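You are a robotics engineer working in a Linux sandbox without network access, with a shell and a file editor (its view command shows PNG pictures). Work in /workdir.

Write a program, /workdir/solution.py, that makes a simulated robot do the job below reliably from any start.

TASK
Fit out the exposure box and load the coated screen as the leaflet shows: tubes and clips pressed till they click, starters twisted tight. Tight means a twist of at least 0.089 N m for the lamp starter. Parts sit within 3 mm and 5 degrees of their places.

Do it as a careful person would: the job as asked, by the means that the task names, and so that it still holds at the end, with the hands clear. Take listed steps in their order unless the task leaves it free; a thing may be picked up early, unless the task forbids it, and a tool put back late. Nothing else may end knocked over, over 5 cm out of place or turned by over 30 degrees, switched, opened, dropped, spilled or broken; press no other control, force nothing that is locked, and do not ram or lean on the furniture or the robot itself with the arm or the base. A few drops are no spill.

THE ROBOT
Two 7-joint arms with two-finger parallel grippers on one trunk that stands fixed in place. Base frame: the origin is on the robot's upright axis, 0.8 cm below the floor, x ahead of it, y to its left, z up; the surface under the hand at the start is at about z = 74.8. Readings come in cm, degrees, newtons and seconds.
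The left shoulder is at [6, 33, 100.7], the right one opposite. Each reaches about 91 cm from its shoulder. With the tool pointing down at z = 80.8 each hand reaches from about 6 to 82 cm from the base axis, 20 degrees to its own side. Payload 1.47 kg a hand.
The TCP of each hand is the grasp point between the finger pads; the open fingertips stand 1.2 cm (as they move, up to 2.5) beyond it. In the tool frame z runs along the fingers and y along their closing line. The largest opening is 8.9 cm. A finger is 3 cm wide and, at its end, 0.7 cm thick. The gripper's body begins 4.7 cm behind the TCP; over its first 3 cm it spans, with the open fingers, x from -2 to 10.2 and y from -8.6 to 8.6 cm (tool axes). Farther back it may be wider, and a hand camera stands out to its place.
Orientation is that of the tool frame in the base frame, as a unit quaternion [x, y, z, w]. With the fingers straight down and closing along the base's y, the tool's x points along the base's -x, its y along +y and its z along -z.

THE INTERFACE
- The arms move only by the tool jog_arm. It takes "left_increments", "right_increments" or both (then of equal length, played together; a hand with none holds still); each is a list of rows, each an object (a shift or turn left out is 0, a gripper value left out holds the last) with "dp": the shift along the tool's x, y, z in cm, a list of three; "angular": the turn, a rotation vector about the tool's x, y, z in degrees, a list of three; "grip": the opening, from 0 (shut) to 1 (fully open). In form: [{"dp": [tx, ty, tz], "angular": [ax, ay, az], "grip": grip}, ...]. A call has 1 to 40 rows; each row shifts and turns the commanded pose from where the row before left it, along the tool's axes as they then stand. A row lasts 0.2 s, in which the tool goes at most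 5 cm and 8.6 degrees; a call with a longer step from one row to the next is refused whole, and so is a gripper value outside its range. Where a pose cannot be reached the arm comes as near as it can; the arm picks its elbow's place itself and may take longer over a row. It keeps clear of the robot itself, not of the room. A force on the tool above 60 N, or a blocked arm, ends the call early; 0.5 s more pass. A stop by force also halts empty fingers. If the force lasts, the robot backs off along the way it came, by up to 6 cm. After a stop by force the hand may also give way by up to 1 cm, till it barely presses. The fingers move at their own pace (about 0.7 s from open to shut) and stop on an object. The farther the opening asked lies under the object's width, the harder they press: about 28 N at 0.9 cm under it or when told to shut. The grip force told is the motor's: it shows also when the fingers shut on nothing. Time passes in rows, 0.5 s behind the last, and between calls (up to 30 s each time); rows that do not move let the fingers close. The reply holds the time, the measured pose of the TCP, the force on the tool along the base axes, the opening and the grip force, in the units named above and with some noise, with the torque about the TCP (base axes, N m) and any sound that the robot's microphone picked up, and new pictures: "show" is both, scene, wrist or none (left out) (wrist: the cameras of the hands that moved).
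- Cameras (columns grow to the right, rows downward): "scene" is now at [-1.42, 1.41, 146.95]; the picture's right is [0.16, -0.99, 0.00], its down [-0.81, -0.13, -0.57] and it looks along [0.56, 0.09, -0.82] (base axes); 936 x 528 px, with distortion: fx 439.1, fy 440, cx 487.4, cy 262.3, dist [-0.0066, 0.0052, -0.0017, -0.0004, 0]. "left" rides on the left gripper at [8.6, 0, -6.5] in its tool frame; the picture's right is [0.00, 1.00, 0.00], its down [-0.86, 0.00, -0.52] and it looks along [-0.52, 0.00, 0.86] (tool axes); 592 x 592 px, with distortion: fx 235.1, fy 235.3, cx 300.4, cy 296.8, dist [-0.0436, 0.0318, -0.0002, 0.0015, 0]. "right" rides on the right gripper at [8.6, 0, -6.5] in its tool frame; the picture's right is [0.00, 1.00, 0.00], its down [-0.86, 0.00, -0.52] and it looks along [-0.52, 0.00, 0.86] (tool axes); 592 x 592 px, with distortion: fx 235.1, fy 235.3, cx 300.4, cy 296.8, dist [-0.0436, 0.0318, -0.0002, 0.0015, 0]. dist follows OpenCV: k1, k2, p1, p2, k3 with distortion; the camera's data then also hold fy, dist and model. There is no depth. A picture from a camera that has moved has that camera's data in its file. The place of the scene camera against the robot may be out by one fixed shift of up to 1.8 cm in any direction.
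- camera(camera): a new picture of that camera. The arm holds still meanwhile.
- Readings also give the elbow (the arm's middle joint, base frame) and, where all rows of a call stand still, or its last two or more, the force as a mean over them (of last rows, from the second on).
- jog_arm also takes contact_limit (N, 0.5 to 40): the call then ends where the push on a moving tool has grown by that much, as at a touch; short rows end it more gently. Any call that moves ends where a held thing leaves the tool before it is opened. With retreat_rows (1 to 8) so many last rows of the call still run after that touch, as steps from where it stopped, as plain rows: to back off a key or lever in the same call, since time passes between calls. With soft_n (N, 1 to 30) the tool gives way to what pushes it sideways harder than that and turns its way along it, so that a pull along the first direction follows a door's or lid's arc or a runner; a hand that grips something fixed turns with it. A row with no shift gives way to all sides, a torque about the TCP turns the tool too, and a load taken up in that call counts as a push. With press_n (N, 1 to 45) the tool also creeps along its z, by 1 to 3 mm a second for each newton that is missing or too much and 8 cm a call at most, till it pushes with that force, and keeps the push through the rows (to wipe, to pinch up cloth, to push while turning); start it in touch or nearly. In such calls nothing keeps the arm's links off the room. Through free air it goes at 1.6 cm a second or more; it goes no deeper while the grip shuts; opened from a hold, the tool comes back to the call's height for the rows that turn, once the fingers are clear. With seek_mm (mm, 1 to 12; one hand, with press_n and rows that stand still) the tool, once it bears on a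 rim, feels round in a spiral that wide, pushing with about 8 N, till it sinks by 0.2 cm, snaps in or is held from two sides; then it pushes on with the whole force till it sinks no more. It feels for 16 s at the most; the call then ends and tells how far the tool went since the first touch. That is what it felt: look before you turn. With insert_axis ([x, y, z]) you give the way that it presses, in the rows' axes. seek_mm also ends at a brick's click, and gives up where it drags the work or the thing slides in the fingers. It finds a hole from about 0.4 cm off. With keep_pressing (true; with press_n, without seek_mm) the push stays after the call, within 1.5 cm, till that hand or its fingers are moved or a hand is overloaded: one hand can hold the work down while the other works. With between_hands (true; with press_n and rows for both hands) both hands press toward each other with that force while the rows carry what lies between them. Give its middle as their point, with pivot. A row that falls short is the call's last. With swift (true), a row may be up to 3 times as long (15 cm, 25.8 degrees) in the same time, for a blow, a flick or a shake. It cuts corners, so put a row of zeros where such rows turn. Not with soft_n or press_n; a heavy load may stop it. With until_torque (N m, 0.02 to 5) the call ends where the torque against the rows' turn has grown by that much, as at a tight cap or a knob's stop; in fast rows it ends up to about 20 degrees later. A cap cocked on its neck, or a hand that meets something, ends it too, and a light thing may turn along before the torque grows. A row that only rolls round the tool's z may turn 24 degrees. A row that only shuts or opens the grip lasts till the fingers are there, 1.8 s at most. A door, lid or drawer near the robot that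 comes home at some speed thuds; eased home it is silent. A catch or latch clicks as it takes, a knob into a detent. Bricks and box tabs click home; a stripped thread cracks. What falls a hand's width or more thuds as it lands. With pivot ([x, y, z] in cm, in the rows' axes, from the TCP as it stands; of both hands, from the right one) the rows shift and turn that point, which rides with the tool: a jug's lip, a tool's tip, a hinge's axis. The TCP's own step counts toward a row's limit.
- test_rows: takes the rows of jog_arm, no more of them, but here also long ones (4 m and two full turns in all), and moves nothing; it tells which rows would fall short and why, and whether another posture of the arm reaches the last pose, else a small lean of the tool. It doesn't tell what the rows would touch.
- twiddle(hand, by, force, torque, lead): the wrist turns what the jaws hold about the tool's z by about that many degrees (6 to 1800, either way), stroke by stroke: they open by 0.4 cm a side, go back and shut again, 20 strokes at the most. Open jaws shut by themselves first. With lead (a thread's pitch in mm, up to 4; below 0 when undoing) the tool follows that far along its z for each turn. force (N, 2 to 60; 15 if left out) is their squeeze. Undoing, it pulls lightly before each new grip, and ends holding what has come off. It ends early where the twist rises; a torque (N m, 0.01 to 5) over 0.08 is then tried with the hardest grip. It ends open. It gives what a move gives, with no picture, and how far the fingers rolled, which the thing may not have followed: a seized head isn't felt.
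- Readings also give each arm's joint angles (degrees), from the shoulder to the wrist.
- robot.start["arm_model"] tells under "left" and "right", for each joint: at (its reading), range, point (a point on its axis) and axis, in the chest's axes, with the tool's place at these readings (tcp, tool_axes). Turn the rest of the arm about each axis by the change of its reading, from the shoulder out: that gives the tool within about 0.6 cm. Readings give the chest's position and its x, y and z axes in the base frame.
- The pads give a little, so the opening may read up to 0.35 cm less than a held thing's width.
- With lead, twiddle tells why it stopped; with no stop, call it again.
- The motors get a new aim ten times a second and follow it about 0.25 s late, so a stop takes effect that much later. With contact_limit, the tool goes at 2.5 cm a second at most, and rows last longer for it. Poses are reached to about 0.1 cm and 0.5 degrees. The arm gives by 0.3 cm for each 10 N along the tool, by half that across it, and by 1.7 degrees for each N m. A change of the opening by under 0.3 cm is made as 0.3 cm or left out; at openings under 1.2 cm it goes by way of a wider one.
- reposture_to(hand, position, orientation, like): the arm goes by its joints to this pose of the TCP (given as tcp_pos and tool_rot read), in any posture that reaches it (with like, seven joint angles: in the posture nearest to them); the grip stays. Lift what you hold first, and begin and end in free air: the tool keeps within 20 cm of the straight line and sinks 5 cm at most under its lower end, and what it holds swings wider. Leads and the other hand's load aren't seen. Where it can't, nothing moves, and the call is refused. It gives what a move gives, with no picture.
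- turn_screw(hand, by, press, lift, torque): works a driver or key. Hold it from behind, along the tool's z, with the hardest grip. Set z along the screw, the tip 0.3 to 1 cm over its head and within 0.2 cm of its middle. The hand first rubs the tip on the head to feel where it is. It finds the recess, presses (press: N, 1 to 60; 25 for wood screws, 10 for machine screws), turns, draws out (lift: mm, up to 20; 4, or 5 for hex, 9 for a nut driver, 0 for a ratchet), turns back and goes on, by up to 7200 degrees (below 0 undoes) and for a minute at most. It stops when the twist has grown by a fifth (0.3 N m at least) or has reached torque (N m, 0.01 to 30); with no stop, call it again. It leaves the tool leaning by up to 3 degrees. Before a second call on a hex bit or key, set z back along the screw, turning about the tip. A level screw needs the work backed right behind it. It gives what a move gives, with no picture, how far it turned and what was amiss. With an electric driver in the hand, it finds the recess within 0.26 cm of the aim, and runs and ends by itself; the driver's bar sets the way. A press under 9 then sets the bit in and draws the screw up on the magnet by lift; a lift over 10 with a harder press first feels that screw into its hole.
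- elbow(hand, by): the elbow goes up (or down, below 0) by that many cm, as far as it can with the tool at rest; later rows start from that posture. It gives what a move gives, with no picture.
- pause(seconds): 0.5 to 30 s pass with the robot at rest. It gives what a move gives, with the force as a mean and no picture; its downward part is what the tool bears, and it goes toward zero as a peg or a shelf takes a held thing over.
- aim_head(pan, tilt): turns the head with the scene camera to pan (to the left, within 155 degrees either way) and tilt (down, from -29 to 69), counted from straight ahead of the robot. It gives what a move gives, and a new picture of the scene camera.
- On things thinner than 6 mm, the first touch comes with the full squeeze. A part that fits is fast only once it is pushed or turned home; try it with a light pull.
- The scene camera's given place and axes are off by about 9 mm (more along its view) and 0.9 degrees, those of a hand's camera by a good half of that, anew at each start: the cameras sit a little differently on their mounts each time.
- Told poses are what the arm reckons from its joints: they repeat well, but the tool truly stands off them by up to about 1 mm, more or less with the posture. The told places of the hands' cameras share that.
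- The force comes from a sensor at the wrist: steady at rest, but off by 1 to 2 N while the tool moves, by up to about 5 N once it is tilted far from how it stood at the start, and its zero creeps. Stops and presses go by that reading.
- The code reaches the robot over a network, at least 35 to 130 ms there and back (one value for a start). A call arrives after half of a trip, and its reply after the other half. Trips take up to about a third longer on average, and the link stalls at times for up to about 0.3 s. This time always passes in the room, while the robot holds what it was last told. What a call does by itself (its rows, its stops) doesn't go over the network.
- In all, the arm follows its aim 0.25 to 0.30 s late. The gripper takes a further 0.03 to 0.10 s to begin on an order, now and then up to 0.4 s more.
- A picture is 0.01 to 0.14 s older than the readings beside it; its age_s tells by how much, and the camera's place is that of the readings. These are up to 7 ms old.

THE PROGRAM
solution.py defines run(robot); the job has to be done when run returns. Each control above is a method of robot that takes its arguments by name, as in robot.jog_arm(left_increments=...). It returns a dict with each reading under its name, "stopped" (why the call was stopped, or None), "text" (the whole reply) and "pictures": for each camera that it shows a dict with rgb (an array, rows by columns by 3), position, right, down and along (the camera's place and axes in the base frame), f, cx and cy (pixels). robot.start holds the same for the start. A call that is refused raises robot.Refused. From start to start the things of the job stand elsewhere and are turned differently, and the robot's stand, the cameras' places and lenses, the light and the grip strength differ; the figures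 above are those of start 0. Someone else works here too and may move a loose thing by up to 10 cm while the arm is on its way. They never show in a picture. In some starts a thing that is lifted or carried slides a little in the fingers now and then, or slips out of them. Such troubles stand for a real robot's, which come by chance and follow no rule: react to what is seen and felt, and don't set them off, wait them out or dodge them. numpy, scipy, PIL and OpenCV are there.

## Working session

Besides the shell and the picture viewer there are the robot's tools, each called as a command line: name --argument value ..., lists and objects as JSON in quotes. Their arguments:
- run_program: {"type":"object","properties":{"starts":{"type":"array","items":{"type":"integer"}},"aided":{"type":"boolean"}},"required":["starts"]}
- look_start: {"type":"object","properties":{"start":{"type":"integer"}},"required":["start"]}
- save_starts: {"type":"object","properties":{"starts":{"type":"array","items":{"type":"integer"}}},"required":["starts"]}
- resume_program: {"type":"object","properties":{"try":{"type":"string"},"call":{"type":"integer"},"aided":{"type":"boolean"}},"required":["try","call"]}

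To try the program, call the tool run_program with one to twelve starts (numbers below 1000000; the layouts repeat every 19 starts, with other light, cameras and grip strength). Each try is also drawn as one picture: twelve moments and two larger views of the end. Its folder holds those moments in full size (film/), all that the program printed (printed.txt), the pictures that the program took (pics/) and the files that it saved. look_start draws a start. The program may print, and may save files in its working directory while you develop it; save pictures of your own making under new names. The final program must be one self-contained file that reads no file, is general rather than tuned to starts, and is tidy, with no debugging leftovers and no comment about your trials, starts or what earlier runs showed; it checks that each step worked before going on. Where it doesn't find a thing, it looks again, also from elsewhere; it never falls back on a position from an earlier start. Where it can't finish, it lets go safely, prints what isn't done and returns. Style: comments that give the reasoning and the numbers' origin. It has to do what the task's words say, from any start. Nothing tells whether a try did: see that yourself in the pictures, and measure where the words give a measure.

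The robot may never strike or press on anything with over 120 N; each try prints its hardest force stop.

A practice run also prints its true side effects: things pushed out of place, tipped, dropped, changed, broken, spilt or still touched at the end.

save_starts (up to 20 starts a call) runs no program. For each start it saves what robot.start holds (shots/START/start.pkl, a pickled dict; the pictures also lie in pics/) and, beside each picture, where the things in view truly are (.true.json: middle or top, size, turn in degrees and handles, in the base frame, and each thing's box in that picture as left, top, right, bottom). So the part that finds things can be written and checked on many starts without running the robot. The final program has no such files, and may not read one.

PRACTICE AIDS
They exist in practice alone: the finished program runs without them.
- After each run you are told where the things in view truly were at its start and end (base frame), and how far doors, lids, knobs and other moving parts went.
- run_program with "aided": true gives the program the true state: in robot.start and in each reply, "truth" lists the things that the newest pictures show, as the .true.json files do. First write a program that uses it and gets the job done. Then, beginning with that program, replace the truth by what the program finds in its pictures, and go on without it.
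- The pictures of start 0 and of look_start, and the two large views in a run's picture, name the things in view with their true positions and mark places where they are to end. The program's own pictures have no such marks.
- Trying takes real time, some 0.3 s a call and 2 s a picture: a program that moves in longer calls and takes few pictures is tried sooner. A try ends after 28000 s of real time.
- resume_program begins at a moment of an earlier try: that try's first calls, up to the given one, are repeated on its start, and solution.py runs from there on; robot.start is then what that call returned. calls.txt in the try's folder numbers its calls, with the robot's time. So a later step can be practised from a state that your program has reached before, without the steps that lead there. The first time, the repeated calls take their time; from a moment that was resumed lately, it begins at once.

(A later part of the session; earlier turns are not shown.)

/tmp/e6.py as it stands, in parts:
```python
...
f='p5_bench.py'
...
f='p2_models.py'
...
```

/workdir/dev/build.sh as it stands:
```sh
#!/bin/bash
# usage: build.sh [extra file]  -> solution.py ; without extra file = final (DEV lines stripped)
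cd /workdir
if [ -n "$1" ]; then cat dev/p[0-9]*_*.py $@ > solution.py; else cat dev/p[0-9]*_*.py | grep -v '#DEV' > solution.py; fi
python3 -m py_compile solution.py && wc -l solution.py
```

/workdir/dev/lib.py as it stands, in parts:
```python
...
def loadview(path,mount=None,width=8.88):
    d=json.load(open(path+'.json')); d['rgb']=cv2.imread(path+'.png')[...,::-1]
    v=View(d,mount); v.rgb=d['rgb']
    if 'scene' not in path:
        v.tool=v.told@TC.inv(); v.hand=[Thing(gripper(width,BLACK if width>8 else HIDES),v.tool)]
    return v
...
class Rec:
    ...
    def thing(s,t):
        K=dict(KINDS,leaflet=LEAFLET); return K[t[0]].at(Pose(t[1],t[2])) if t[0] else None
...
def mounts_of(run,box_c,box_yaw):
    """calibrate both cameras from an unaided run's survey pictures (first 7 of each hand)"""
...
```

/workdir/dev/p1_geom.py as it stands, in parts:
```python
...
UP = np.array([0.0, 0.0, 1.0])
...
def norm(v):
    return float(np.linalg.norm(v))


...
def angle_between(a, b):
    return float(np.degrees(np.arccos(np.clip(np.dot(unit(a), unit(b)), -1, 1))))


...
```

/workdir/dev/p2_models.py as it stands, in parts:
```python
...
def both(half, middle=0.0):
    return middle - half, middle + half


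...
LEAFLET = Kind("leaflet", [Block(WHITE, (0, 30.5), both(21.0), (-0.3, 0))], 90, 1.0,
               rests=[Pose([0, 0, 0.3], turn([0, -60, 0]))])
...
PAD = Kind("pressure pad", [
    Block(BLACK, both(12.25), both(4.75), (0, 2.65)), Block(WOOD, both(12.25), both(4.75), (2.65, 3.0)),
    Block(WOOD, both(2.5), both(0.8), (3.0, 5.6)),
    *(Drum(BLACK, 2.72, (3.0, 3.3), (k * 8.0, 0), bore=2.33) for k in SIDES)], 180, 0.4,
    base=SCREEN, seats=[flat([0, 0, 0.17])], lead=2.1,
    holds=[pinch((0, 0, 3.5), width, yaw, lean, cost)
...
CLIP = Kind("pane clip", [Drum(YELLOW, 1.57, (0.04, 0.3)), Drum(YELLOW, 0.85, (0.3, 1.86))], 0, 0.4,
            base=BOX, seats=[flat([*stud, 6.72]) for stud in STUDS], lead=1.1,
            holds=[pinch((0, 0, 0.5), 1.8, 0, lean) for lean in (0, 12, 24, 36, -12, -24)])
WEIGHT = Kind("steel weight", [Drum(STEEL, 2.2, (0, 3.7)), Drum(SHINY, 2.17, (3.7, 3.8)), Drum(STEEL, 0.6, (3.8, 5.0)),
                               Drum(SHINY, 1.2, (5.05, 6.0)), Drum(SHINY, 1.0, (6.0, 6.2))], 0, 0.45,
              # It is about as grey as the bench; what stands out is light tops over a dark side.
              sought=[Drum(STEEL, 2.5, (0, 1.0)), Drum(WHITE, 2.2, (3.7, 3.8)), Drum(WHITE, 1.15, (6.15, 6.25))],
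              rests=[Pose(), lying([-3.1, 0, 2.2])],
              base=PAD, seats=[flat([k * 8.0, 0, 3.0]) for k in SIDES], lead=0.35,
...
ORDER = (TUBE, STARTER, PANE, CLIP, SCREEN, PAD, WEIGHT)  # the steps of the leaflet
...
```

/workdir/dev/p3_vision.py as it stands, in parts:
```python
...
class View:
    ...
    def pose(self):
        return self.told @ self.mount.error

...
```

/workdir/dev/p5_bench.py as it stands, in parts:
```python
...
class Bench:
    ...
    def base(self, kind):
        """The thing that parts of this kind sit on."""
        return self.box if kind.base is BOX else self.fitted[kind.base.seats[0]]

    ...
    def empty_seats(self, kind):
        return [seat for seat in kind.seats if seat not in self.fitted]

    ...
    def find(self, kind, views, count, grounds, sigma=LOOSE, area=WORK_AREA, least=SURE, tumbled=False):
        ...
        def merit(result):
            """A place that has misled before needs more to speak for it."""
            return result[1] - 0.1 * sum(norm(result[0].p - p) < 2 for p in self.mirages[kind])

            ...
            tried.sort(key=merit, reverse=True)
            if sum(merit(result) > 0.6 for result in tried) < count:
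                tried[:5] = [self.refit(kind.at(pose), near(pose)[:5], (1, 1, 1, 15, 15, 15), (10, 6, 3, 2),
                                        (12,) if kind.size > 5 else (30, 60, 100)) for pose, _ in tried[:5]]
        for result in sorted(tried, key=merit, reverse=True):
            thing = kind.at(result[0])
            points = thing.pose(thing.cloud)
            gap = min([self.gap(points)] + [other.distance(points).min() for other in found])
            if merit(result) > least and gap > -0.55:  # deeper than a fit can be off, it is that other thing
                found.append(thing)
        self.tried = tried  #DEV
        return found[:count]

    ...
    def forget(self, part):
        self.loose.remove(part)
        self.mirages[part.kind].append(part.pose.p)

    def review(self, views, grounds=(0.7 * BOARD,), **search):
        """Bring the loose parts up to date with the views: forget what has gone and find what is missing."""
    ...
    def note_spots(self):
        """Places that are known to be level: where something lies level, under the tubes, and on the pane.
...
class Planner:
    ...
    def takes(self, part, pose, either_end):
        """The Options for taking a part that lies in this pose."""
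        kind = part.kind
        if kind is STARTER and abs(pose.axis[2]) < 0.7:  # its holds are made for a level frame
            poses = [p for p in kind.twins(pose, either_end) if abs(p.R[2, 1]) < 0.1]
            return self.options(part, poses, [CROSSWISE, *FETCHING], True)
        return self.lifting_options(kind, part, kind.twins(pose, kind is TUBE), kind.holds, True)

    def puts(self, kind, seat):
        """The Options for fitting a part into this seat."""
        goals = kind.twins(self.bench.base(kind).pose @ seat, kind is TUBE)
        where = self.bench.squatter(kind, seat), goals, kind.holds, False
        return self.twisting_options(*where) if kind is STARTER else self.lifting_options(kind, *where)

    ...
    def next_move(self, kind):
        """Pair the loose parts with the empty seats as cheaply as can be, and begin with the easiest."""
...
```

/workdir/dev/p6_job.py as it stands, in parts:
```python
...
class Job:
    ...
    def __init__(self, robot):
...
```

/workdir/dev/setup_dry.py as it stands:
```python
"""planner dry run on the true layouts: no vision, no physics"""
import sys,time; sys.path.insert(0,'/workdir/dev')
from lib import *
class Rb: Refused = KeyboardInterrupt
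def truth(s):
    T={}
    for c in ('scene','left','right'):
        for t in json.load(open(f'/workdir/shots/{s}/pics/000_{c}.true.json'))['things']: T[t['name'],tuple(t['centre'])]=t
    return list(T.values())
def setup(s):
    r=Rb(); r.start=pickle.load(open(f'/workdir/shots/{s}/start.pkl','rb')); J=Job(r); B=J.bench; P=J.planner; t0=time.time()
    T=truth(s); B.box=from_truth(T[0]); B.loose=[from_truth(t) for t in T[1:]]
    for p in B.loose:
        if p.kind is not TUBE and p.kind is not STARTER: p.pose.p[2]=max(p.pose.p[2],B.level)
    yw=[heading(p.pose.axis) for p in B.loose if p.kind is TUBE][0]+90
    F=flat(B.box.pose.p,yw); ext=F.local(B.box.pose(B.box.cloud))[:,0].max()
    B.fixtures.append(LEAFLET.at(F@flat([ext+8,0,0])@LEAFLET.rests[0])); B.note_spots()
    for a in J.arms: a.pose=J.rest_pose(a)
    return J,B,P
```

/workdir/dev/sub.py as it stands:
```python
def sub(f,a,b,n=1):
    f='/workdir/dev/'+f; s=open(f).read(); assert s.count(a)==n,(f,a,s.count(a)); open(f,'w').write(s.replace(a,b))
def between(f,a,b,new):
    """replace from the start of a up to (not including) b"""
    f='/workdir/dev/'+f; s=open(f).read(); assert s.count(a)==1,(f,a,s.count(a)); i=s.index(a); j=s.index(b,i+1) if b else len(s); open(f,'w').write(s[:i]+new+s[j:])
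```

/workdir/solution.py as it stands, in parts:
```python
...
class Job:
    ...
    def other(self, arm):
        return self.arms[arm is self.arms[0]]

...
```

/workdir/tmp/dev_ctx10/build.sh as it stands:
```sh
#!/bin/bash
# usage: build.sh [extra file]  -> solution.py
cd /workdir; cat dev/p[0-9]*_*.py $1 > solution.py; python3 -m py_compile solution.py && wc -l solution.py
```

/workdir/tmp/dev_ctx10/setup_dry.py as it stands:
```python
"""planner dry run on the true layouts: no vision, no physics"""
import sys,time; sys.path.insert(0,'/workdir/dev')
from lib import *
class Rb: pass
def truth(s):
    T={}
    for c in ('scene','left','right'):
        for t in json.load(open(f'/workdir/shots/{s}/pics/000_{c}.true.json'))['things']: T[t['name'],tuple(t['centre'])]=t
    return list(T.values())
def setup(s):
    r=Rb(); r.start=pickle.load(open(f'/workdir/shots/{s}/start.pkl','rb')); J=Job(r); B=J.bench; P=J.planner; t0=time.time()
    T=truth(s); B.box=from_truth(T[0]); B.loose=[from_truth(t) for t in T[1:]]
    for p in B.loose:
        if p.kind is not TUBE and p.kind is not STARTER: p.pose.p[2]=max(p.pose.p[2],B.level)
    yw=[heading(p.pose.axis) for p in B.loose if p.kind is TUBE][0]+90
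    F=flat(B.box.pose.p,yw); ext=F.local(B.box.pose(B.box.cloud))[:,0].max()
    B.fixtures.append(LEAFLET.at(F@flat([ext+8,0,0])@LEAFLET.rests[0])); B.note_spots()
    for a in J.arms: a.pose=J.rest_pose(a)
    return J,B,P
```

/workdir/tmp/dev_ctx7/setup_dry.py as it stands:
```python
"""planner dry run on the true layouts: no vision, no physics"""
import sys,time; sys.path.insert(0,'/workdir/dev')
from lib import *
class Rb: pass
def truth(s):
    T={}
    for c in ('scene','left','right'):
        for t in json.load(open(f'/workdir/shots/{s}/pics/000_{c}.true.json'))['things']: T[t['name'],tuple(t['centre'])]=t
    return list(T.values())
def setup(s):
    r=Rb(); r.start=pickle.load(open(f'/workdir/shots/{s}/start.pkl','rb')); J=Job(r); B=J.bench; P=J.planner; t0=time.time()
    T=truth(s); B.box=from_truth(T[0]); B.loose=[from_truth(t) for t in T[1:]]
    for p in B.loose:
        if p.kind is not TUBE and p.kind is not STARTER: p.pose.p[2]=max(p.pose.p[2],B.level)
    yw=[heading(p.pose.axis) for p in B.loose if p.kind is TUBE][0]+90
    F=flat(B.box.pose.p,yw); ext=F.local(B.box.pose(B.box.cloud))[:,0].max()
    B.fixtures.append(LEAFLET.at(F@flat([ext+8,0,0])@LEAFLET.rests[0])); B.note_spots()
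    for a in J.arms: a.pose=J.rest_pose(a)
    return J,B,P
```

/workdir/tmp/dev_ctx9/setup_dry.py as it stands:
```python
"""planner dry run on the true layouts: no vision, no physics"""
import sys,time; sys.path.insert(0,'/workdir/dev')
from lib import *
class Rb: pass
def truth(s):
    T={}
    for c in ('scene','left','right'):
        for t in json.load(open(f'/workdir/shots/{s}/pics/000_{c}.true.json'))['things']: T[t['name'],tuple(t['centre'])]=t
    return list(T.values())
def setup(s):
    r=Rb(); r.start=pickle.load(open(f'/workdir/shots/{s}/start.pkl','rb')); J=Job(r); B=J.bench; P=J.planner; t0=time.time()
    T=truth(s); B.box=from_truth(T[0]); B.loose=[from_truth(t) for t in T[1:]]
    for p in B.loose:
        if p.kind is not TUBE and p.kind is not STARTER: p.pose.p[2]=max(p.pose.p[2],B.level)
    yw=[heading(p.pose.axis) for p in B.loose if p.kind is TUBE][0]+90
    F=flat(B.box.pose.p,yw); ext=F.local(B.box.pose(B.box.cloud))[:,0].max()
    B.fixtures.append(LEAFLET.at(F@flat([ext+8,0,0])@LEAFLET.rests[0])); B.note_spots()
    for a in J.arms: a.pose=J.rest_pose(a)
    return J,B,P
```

View /workdir/tmp/a.png

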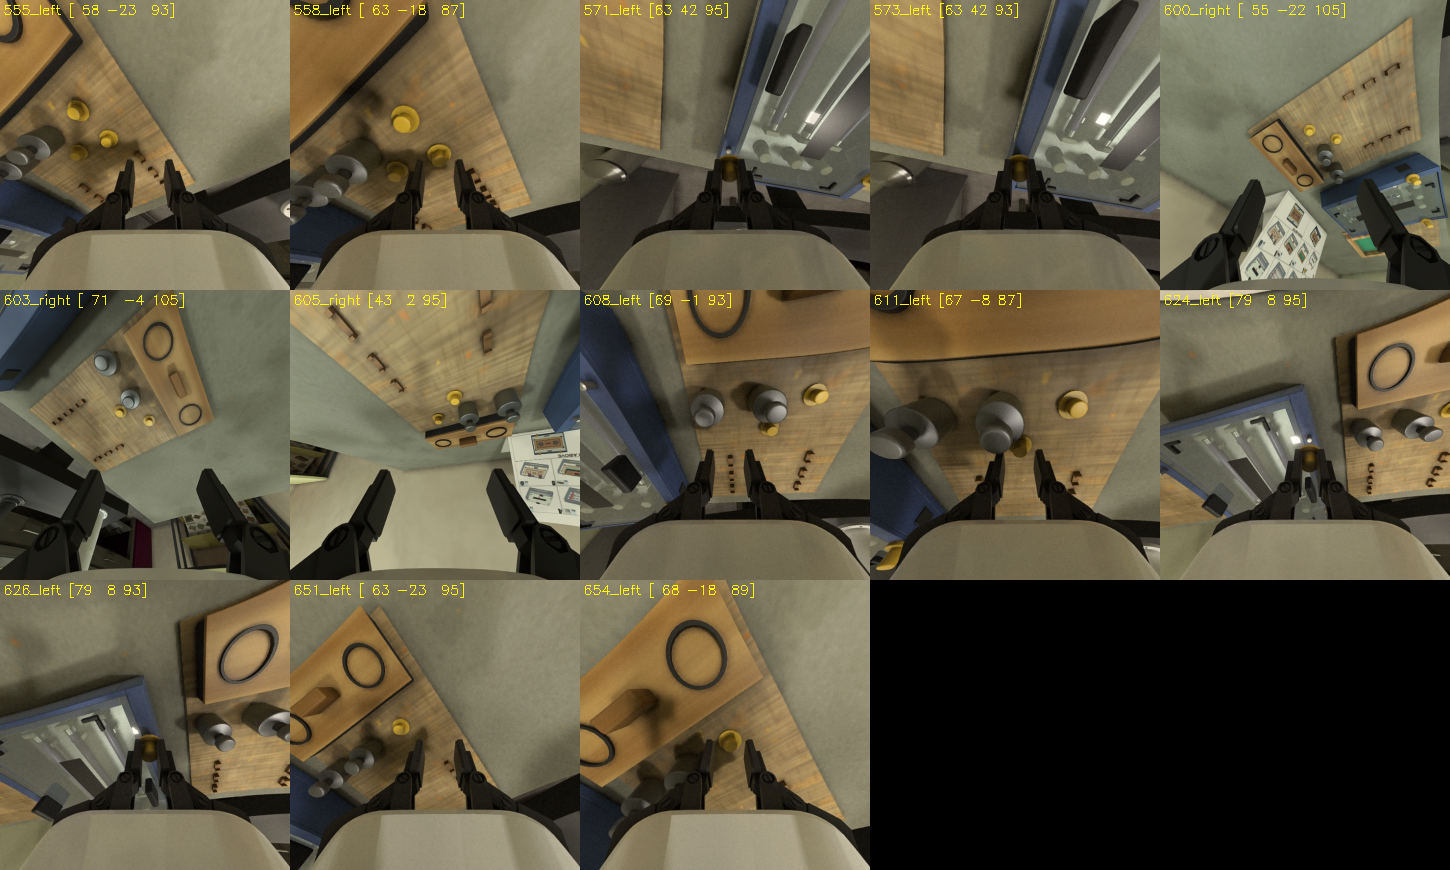

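```bash
cd /workdir && cat > tmp/t135.py <<'EOF'
import sys; sys.path.insert(0,'/workdir/dev')
from setup_dry import *
_,B0,M=mounts_of('048_start135',(63.0,26.4,78.7),170)
J,B,P=setup(2); leaf=[f for f in B.fixtures if f.kind is LEAFLET]; B.__init__(); B.box=B0.box; B.fixtures+=leaf
def V(ns): return [loadview(g[:-4],M[g[:-4].split('_')[-1]]) for n in ns for g in glob.glob('/workdir/data/048_start135/pics/%03d_*.png'%n)]
def tell(): print([(p.kind.name[-4:],p.pose.p.round(1).tolist(),round(angle_between(p.pose.axis,UP))) for p in B.loose if p.kind in(CLIP,WEIGHT,PAD)])
B.review(V([7,10,12,15,18,21,23,28,33,36,39,41,44,46])); B.note_spots(); tell()
for k in ORDER[:3]:
    ps=[p for p in B.loose if p.kind is k]; B.loose=[p for p in B.loose if p.kind is not k]
    for x,p in zip(k.seats,ps): p.pose=B.base(k).pose@x; B.fitted[x]=p
near=lambda q:min((p for p in B.loose if p.kind is CLIP),key=lambda p:norm(p.pose.p[:2]-q))
def fitclip(q,at):
    p=near(q); B.loose.remove(p); s=min(CLIP.seats,key=lambda s:norm(B.box.pose(s.p)[:2]-at)); p.pose=B.box.pose@s; B.fitted[s]=p
fitclip((63,-30),(49.8,15.3)); B.forget(near((56.9,-12.2)))
B.review(V([513,516,519]),[0.42,1.5,3,7],area=[both(15.6,56.9),both(15.6,-12.2)],tumbled=True); tell()
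fitclip((44,-18),(54.2,41.2))
for p in [p for p in B.loose if p.kind is CLIP]: print(p.pose.p,[(a.side,round(angle_between(h.tool.axis,-UP)),round(o.cost,1)) for (a,h),o in P.takes(p,p.pose,True).items()])
for s in B.empty_seats(CLIP): print('seat',B.box.pose(s.p),[(a.side,round(angle_between(h.tool.axis,-UP)),round(o.cost,1)) for (a,h),o in P.puts(CLIP,s).items()])
try: m=P.next_move(CLIP); print(m.cost,m.part.pose.p,m.seat and m.seat.p)
except Trouble as e: print(e)
EOF
OMP_NUM_THREADS=1 python3 tmp/t135.py 2>&1 | sed 's/np.float64//g'
```

```text
[(' pad', [73.3, -9.5, 75.3], 1), ('clip', [44.0, -18.1, 75.4], 19), ('clip', [63.3, -30.4, 74.8], 0), ('clip', [56.9, -12.1, 75.4], 0), ('clip', [62.8, -12.6, 75.4], 0), ('ight', [65.6, 2.7, 75.4], 0), ('ight', [64.0, -5.1, 75.4], 0)]
[(' pad', [73.2, -9.5, 75.3], 2), ('clip', [43.9, -18.1, 75.3], 16), ('clip', [62.7, -12.7, 75.4], 0), ('ight', [65.5, 2.7, 75.5], 0), ('ight', [64.0, -5.1, 75.4], 0), ('clip', [62.8, -12.7, 75.8], 10)]
[ 62.7  -12.68  75.37] []
[ 62.78 -12.67  75.78] []
seat [76.06 37.5  81.43] [('left', 36, (3.3)), ('left', 24, (2.4)), ('left', 24, (2.2)), ('left', 12, (1.4)), ('left', 12, (1.0))]
seat [71.55 11.69 81.43] [('right', 36, (3.2)), ('left', 24, (2.4)), ('left', 36, (3.3)), ('left', 12, (1.4)), ('left', 24, (2.2)), ('right', 24, (2.9)), ('left', 0, (1.4)), ('left', 12, (1.0))]
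no hand can take the pane clip to its place
```

```bash
cd /workdir/dev && python3 - <<'EOF'
from sub import *
sub('p5_bench.py','''            if merit(result) > least and gap > -0.55:  # deeper than a fit can be off, it is that other thing
''','''            apart = min((norm(other.pose.p - thing.pose.p) for other in known + found if other.kind is kind), default=9)
            # Deeper in a thing than a fit can be off, or nearer to its like than any two can lie, it is that thing.
            if merit(result) > least and gap > -0.55 and apart > 1.2:
''',1)
EOF
cd /workdir; export OMP_NUM_THREADS=1 OPENBLAS_NUM_THREADS=1; (python3 tmp/t135.py 2>&1 | sed 's/np.float64//g' | cut -c1-260 > tmp/d1.txt &); python3 dev/tsurvey.py 20 23 29 30 2>&1 | cut -c1-200 | tail -12; cat tmp/d1.txt; dev/build.sh && cp solution.py tmp/solution_049.py && awk 'length>120' solution.py | wc -l
```

```text
20 -0 [array([78.67, 20.14, 74.89])] cl0.26 85/0 81/9 78/0 85/0 84/0 65/12 70/33
23 1 [array([91.51, -1.82, 75.34])] cl0.30(9/0) 72/0 89/16 79/13 76/0 75/0 65/16 75/30
29 -0 [array([81.17, 23.1 , 74.59])] 65/19 84/24 69/0 78/0 81/17 60/14 73/36
30 1 [array([76.06, 40.51, 76.46])] 62/15 73/20 67/0 68/0 78/0 58/19 [-3. 23.  1.]0.42pane-0.1 66/41
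[(' pad', [73.3, -9.5, 75.3], 1), ('clip', [44.0, -18.1, 75.4], 19), ('clip', [63.3, -30.4, 74.8], 0), ('clip', [56.9, -12.1, 75.4], 0), ('clip', [62.8, -12.6, 75.4], 0), ('ight', [65.6, 2.7, 75.4], 0), ('ight', [64.0, -5.1, 75.4], 0)]
[(' pad', [73.2, -9.5, 75.3], 2), ('clip', [43.9, -18.1, 75.3], 16), ('clip', [62.7, -12.7, 75.4], 0), ('ight', [65.5, 2.7, 75.5], 0), ('ight', [64.0, -5.1, 75.4], 0)]
[ 62.7  -12.68  75.37] [('right', 36, (3.2)), ('left', 12, (1.5)), ('right', 24, (2.3)), ('left', 36, (3.2)), ('left', 24, (2.4)), ('left', 24, (2.1)), ('right', 24, (2.2)), ('right', 12, (1.1)), ('right', 12, (1.1)), ('left', 12, (1.0)), ('right', 0, (0.0))]
seat [76.06 37.5  81.43] [('left', 36, (3.3)), ('left', 24, (2.4)), ('left', 24, (2.2)), ('left', 12, (1.4)), ('left', 12, (1.0))]
seat [71.55 11.69 81.43] [('right', 36, (3.2)), ('left', 24, (2.4)), ('left', 36, (3.3)), ('left', 12, (1.4)), ('left', 24, (2.2)), ('right', 24, (2.9)), ('left', 0, (1.4)), ('left', 12, (1.0))]
2.046724653777585 [ 62.7  -12.68  75.37] [-11.   -13.1    6.72]
2038 solution.py
0
```

```bash
cd /workdir && sed -i 's/^fitclip((44,-18).*$/for p,s in sorted(B.tried,key=lambda r:-r[1])[:9]: print(p.p,round(angle_between(p.axis,UP)),round(s,2),"gap %.2f"%B.gap(p(CLIP.at(p).cloud)))\nW=V([513,516,519]); print("known",[round(fit(p,W,B.things(p),LOOSE)[1],2) for p in B.loose if p.kind is CLIP]); c=CLIP.at(flat([59.7,-7.3,75.4])); q,s=fit(c,W,B.things(),LOOSE,(12,8,6,3,2,2)); print(q.p,s); tile([cv2.getRectSubPix(show(v,[c.at(q)],B.things(),k=4),(400,400),tuple(4*v.project(q.p))) for v in W],3); sys.exit()/' tmp/t135.py && OMP_NUM_THREADS=1 python3 tmp/t135.py | tail -11
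```

```text
[ 62.78 -12.67  75.78] 10 0.64 gap -0.40
[59.1  -5.58 75.26] 3 0.44 gap 1.17
[58.67 -6.2  76.29] 3 0.39 gap 1.71
[ 44.82 -18.05  76.26] 11 0.32 gap -0.51
[58.54 -5.04 76.19] 6 0.17 gap 1.68
[ 45.89 -17.72  77.62] 4 0.17 gap 0.34
[59.67 -5.48 77.67] 3 0.17 gap 0.58
[58.33 -6.96 77.72] 4 0.15 gap 2.30
[ 46.02 -15.76  77.71] 2 0.15 gap 1.26
known [0.56, 0.74]
[59.13 -6.08 75.45] 0.2950066575283805
```

View /workdir/tmp/a.png

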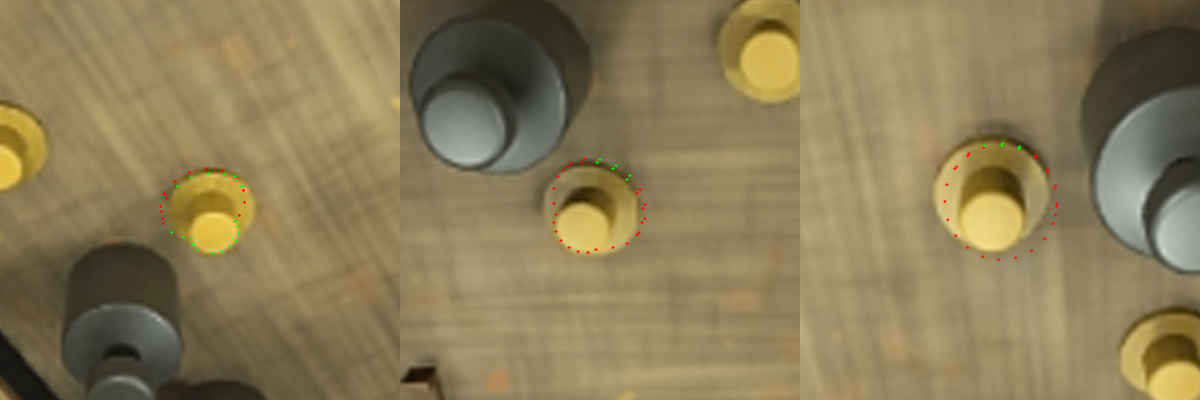

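```bash
cd /workdir && cmp solution.py tmp/solution_049.py
```

```text
(no output)
```

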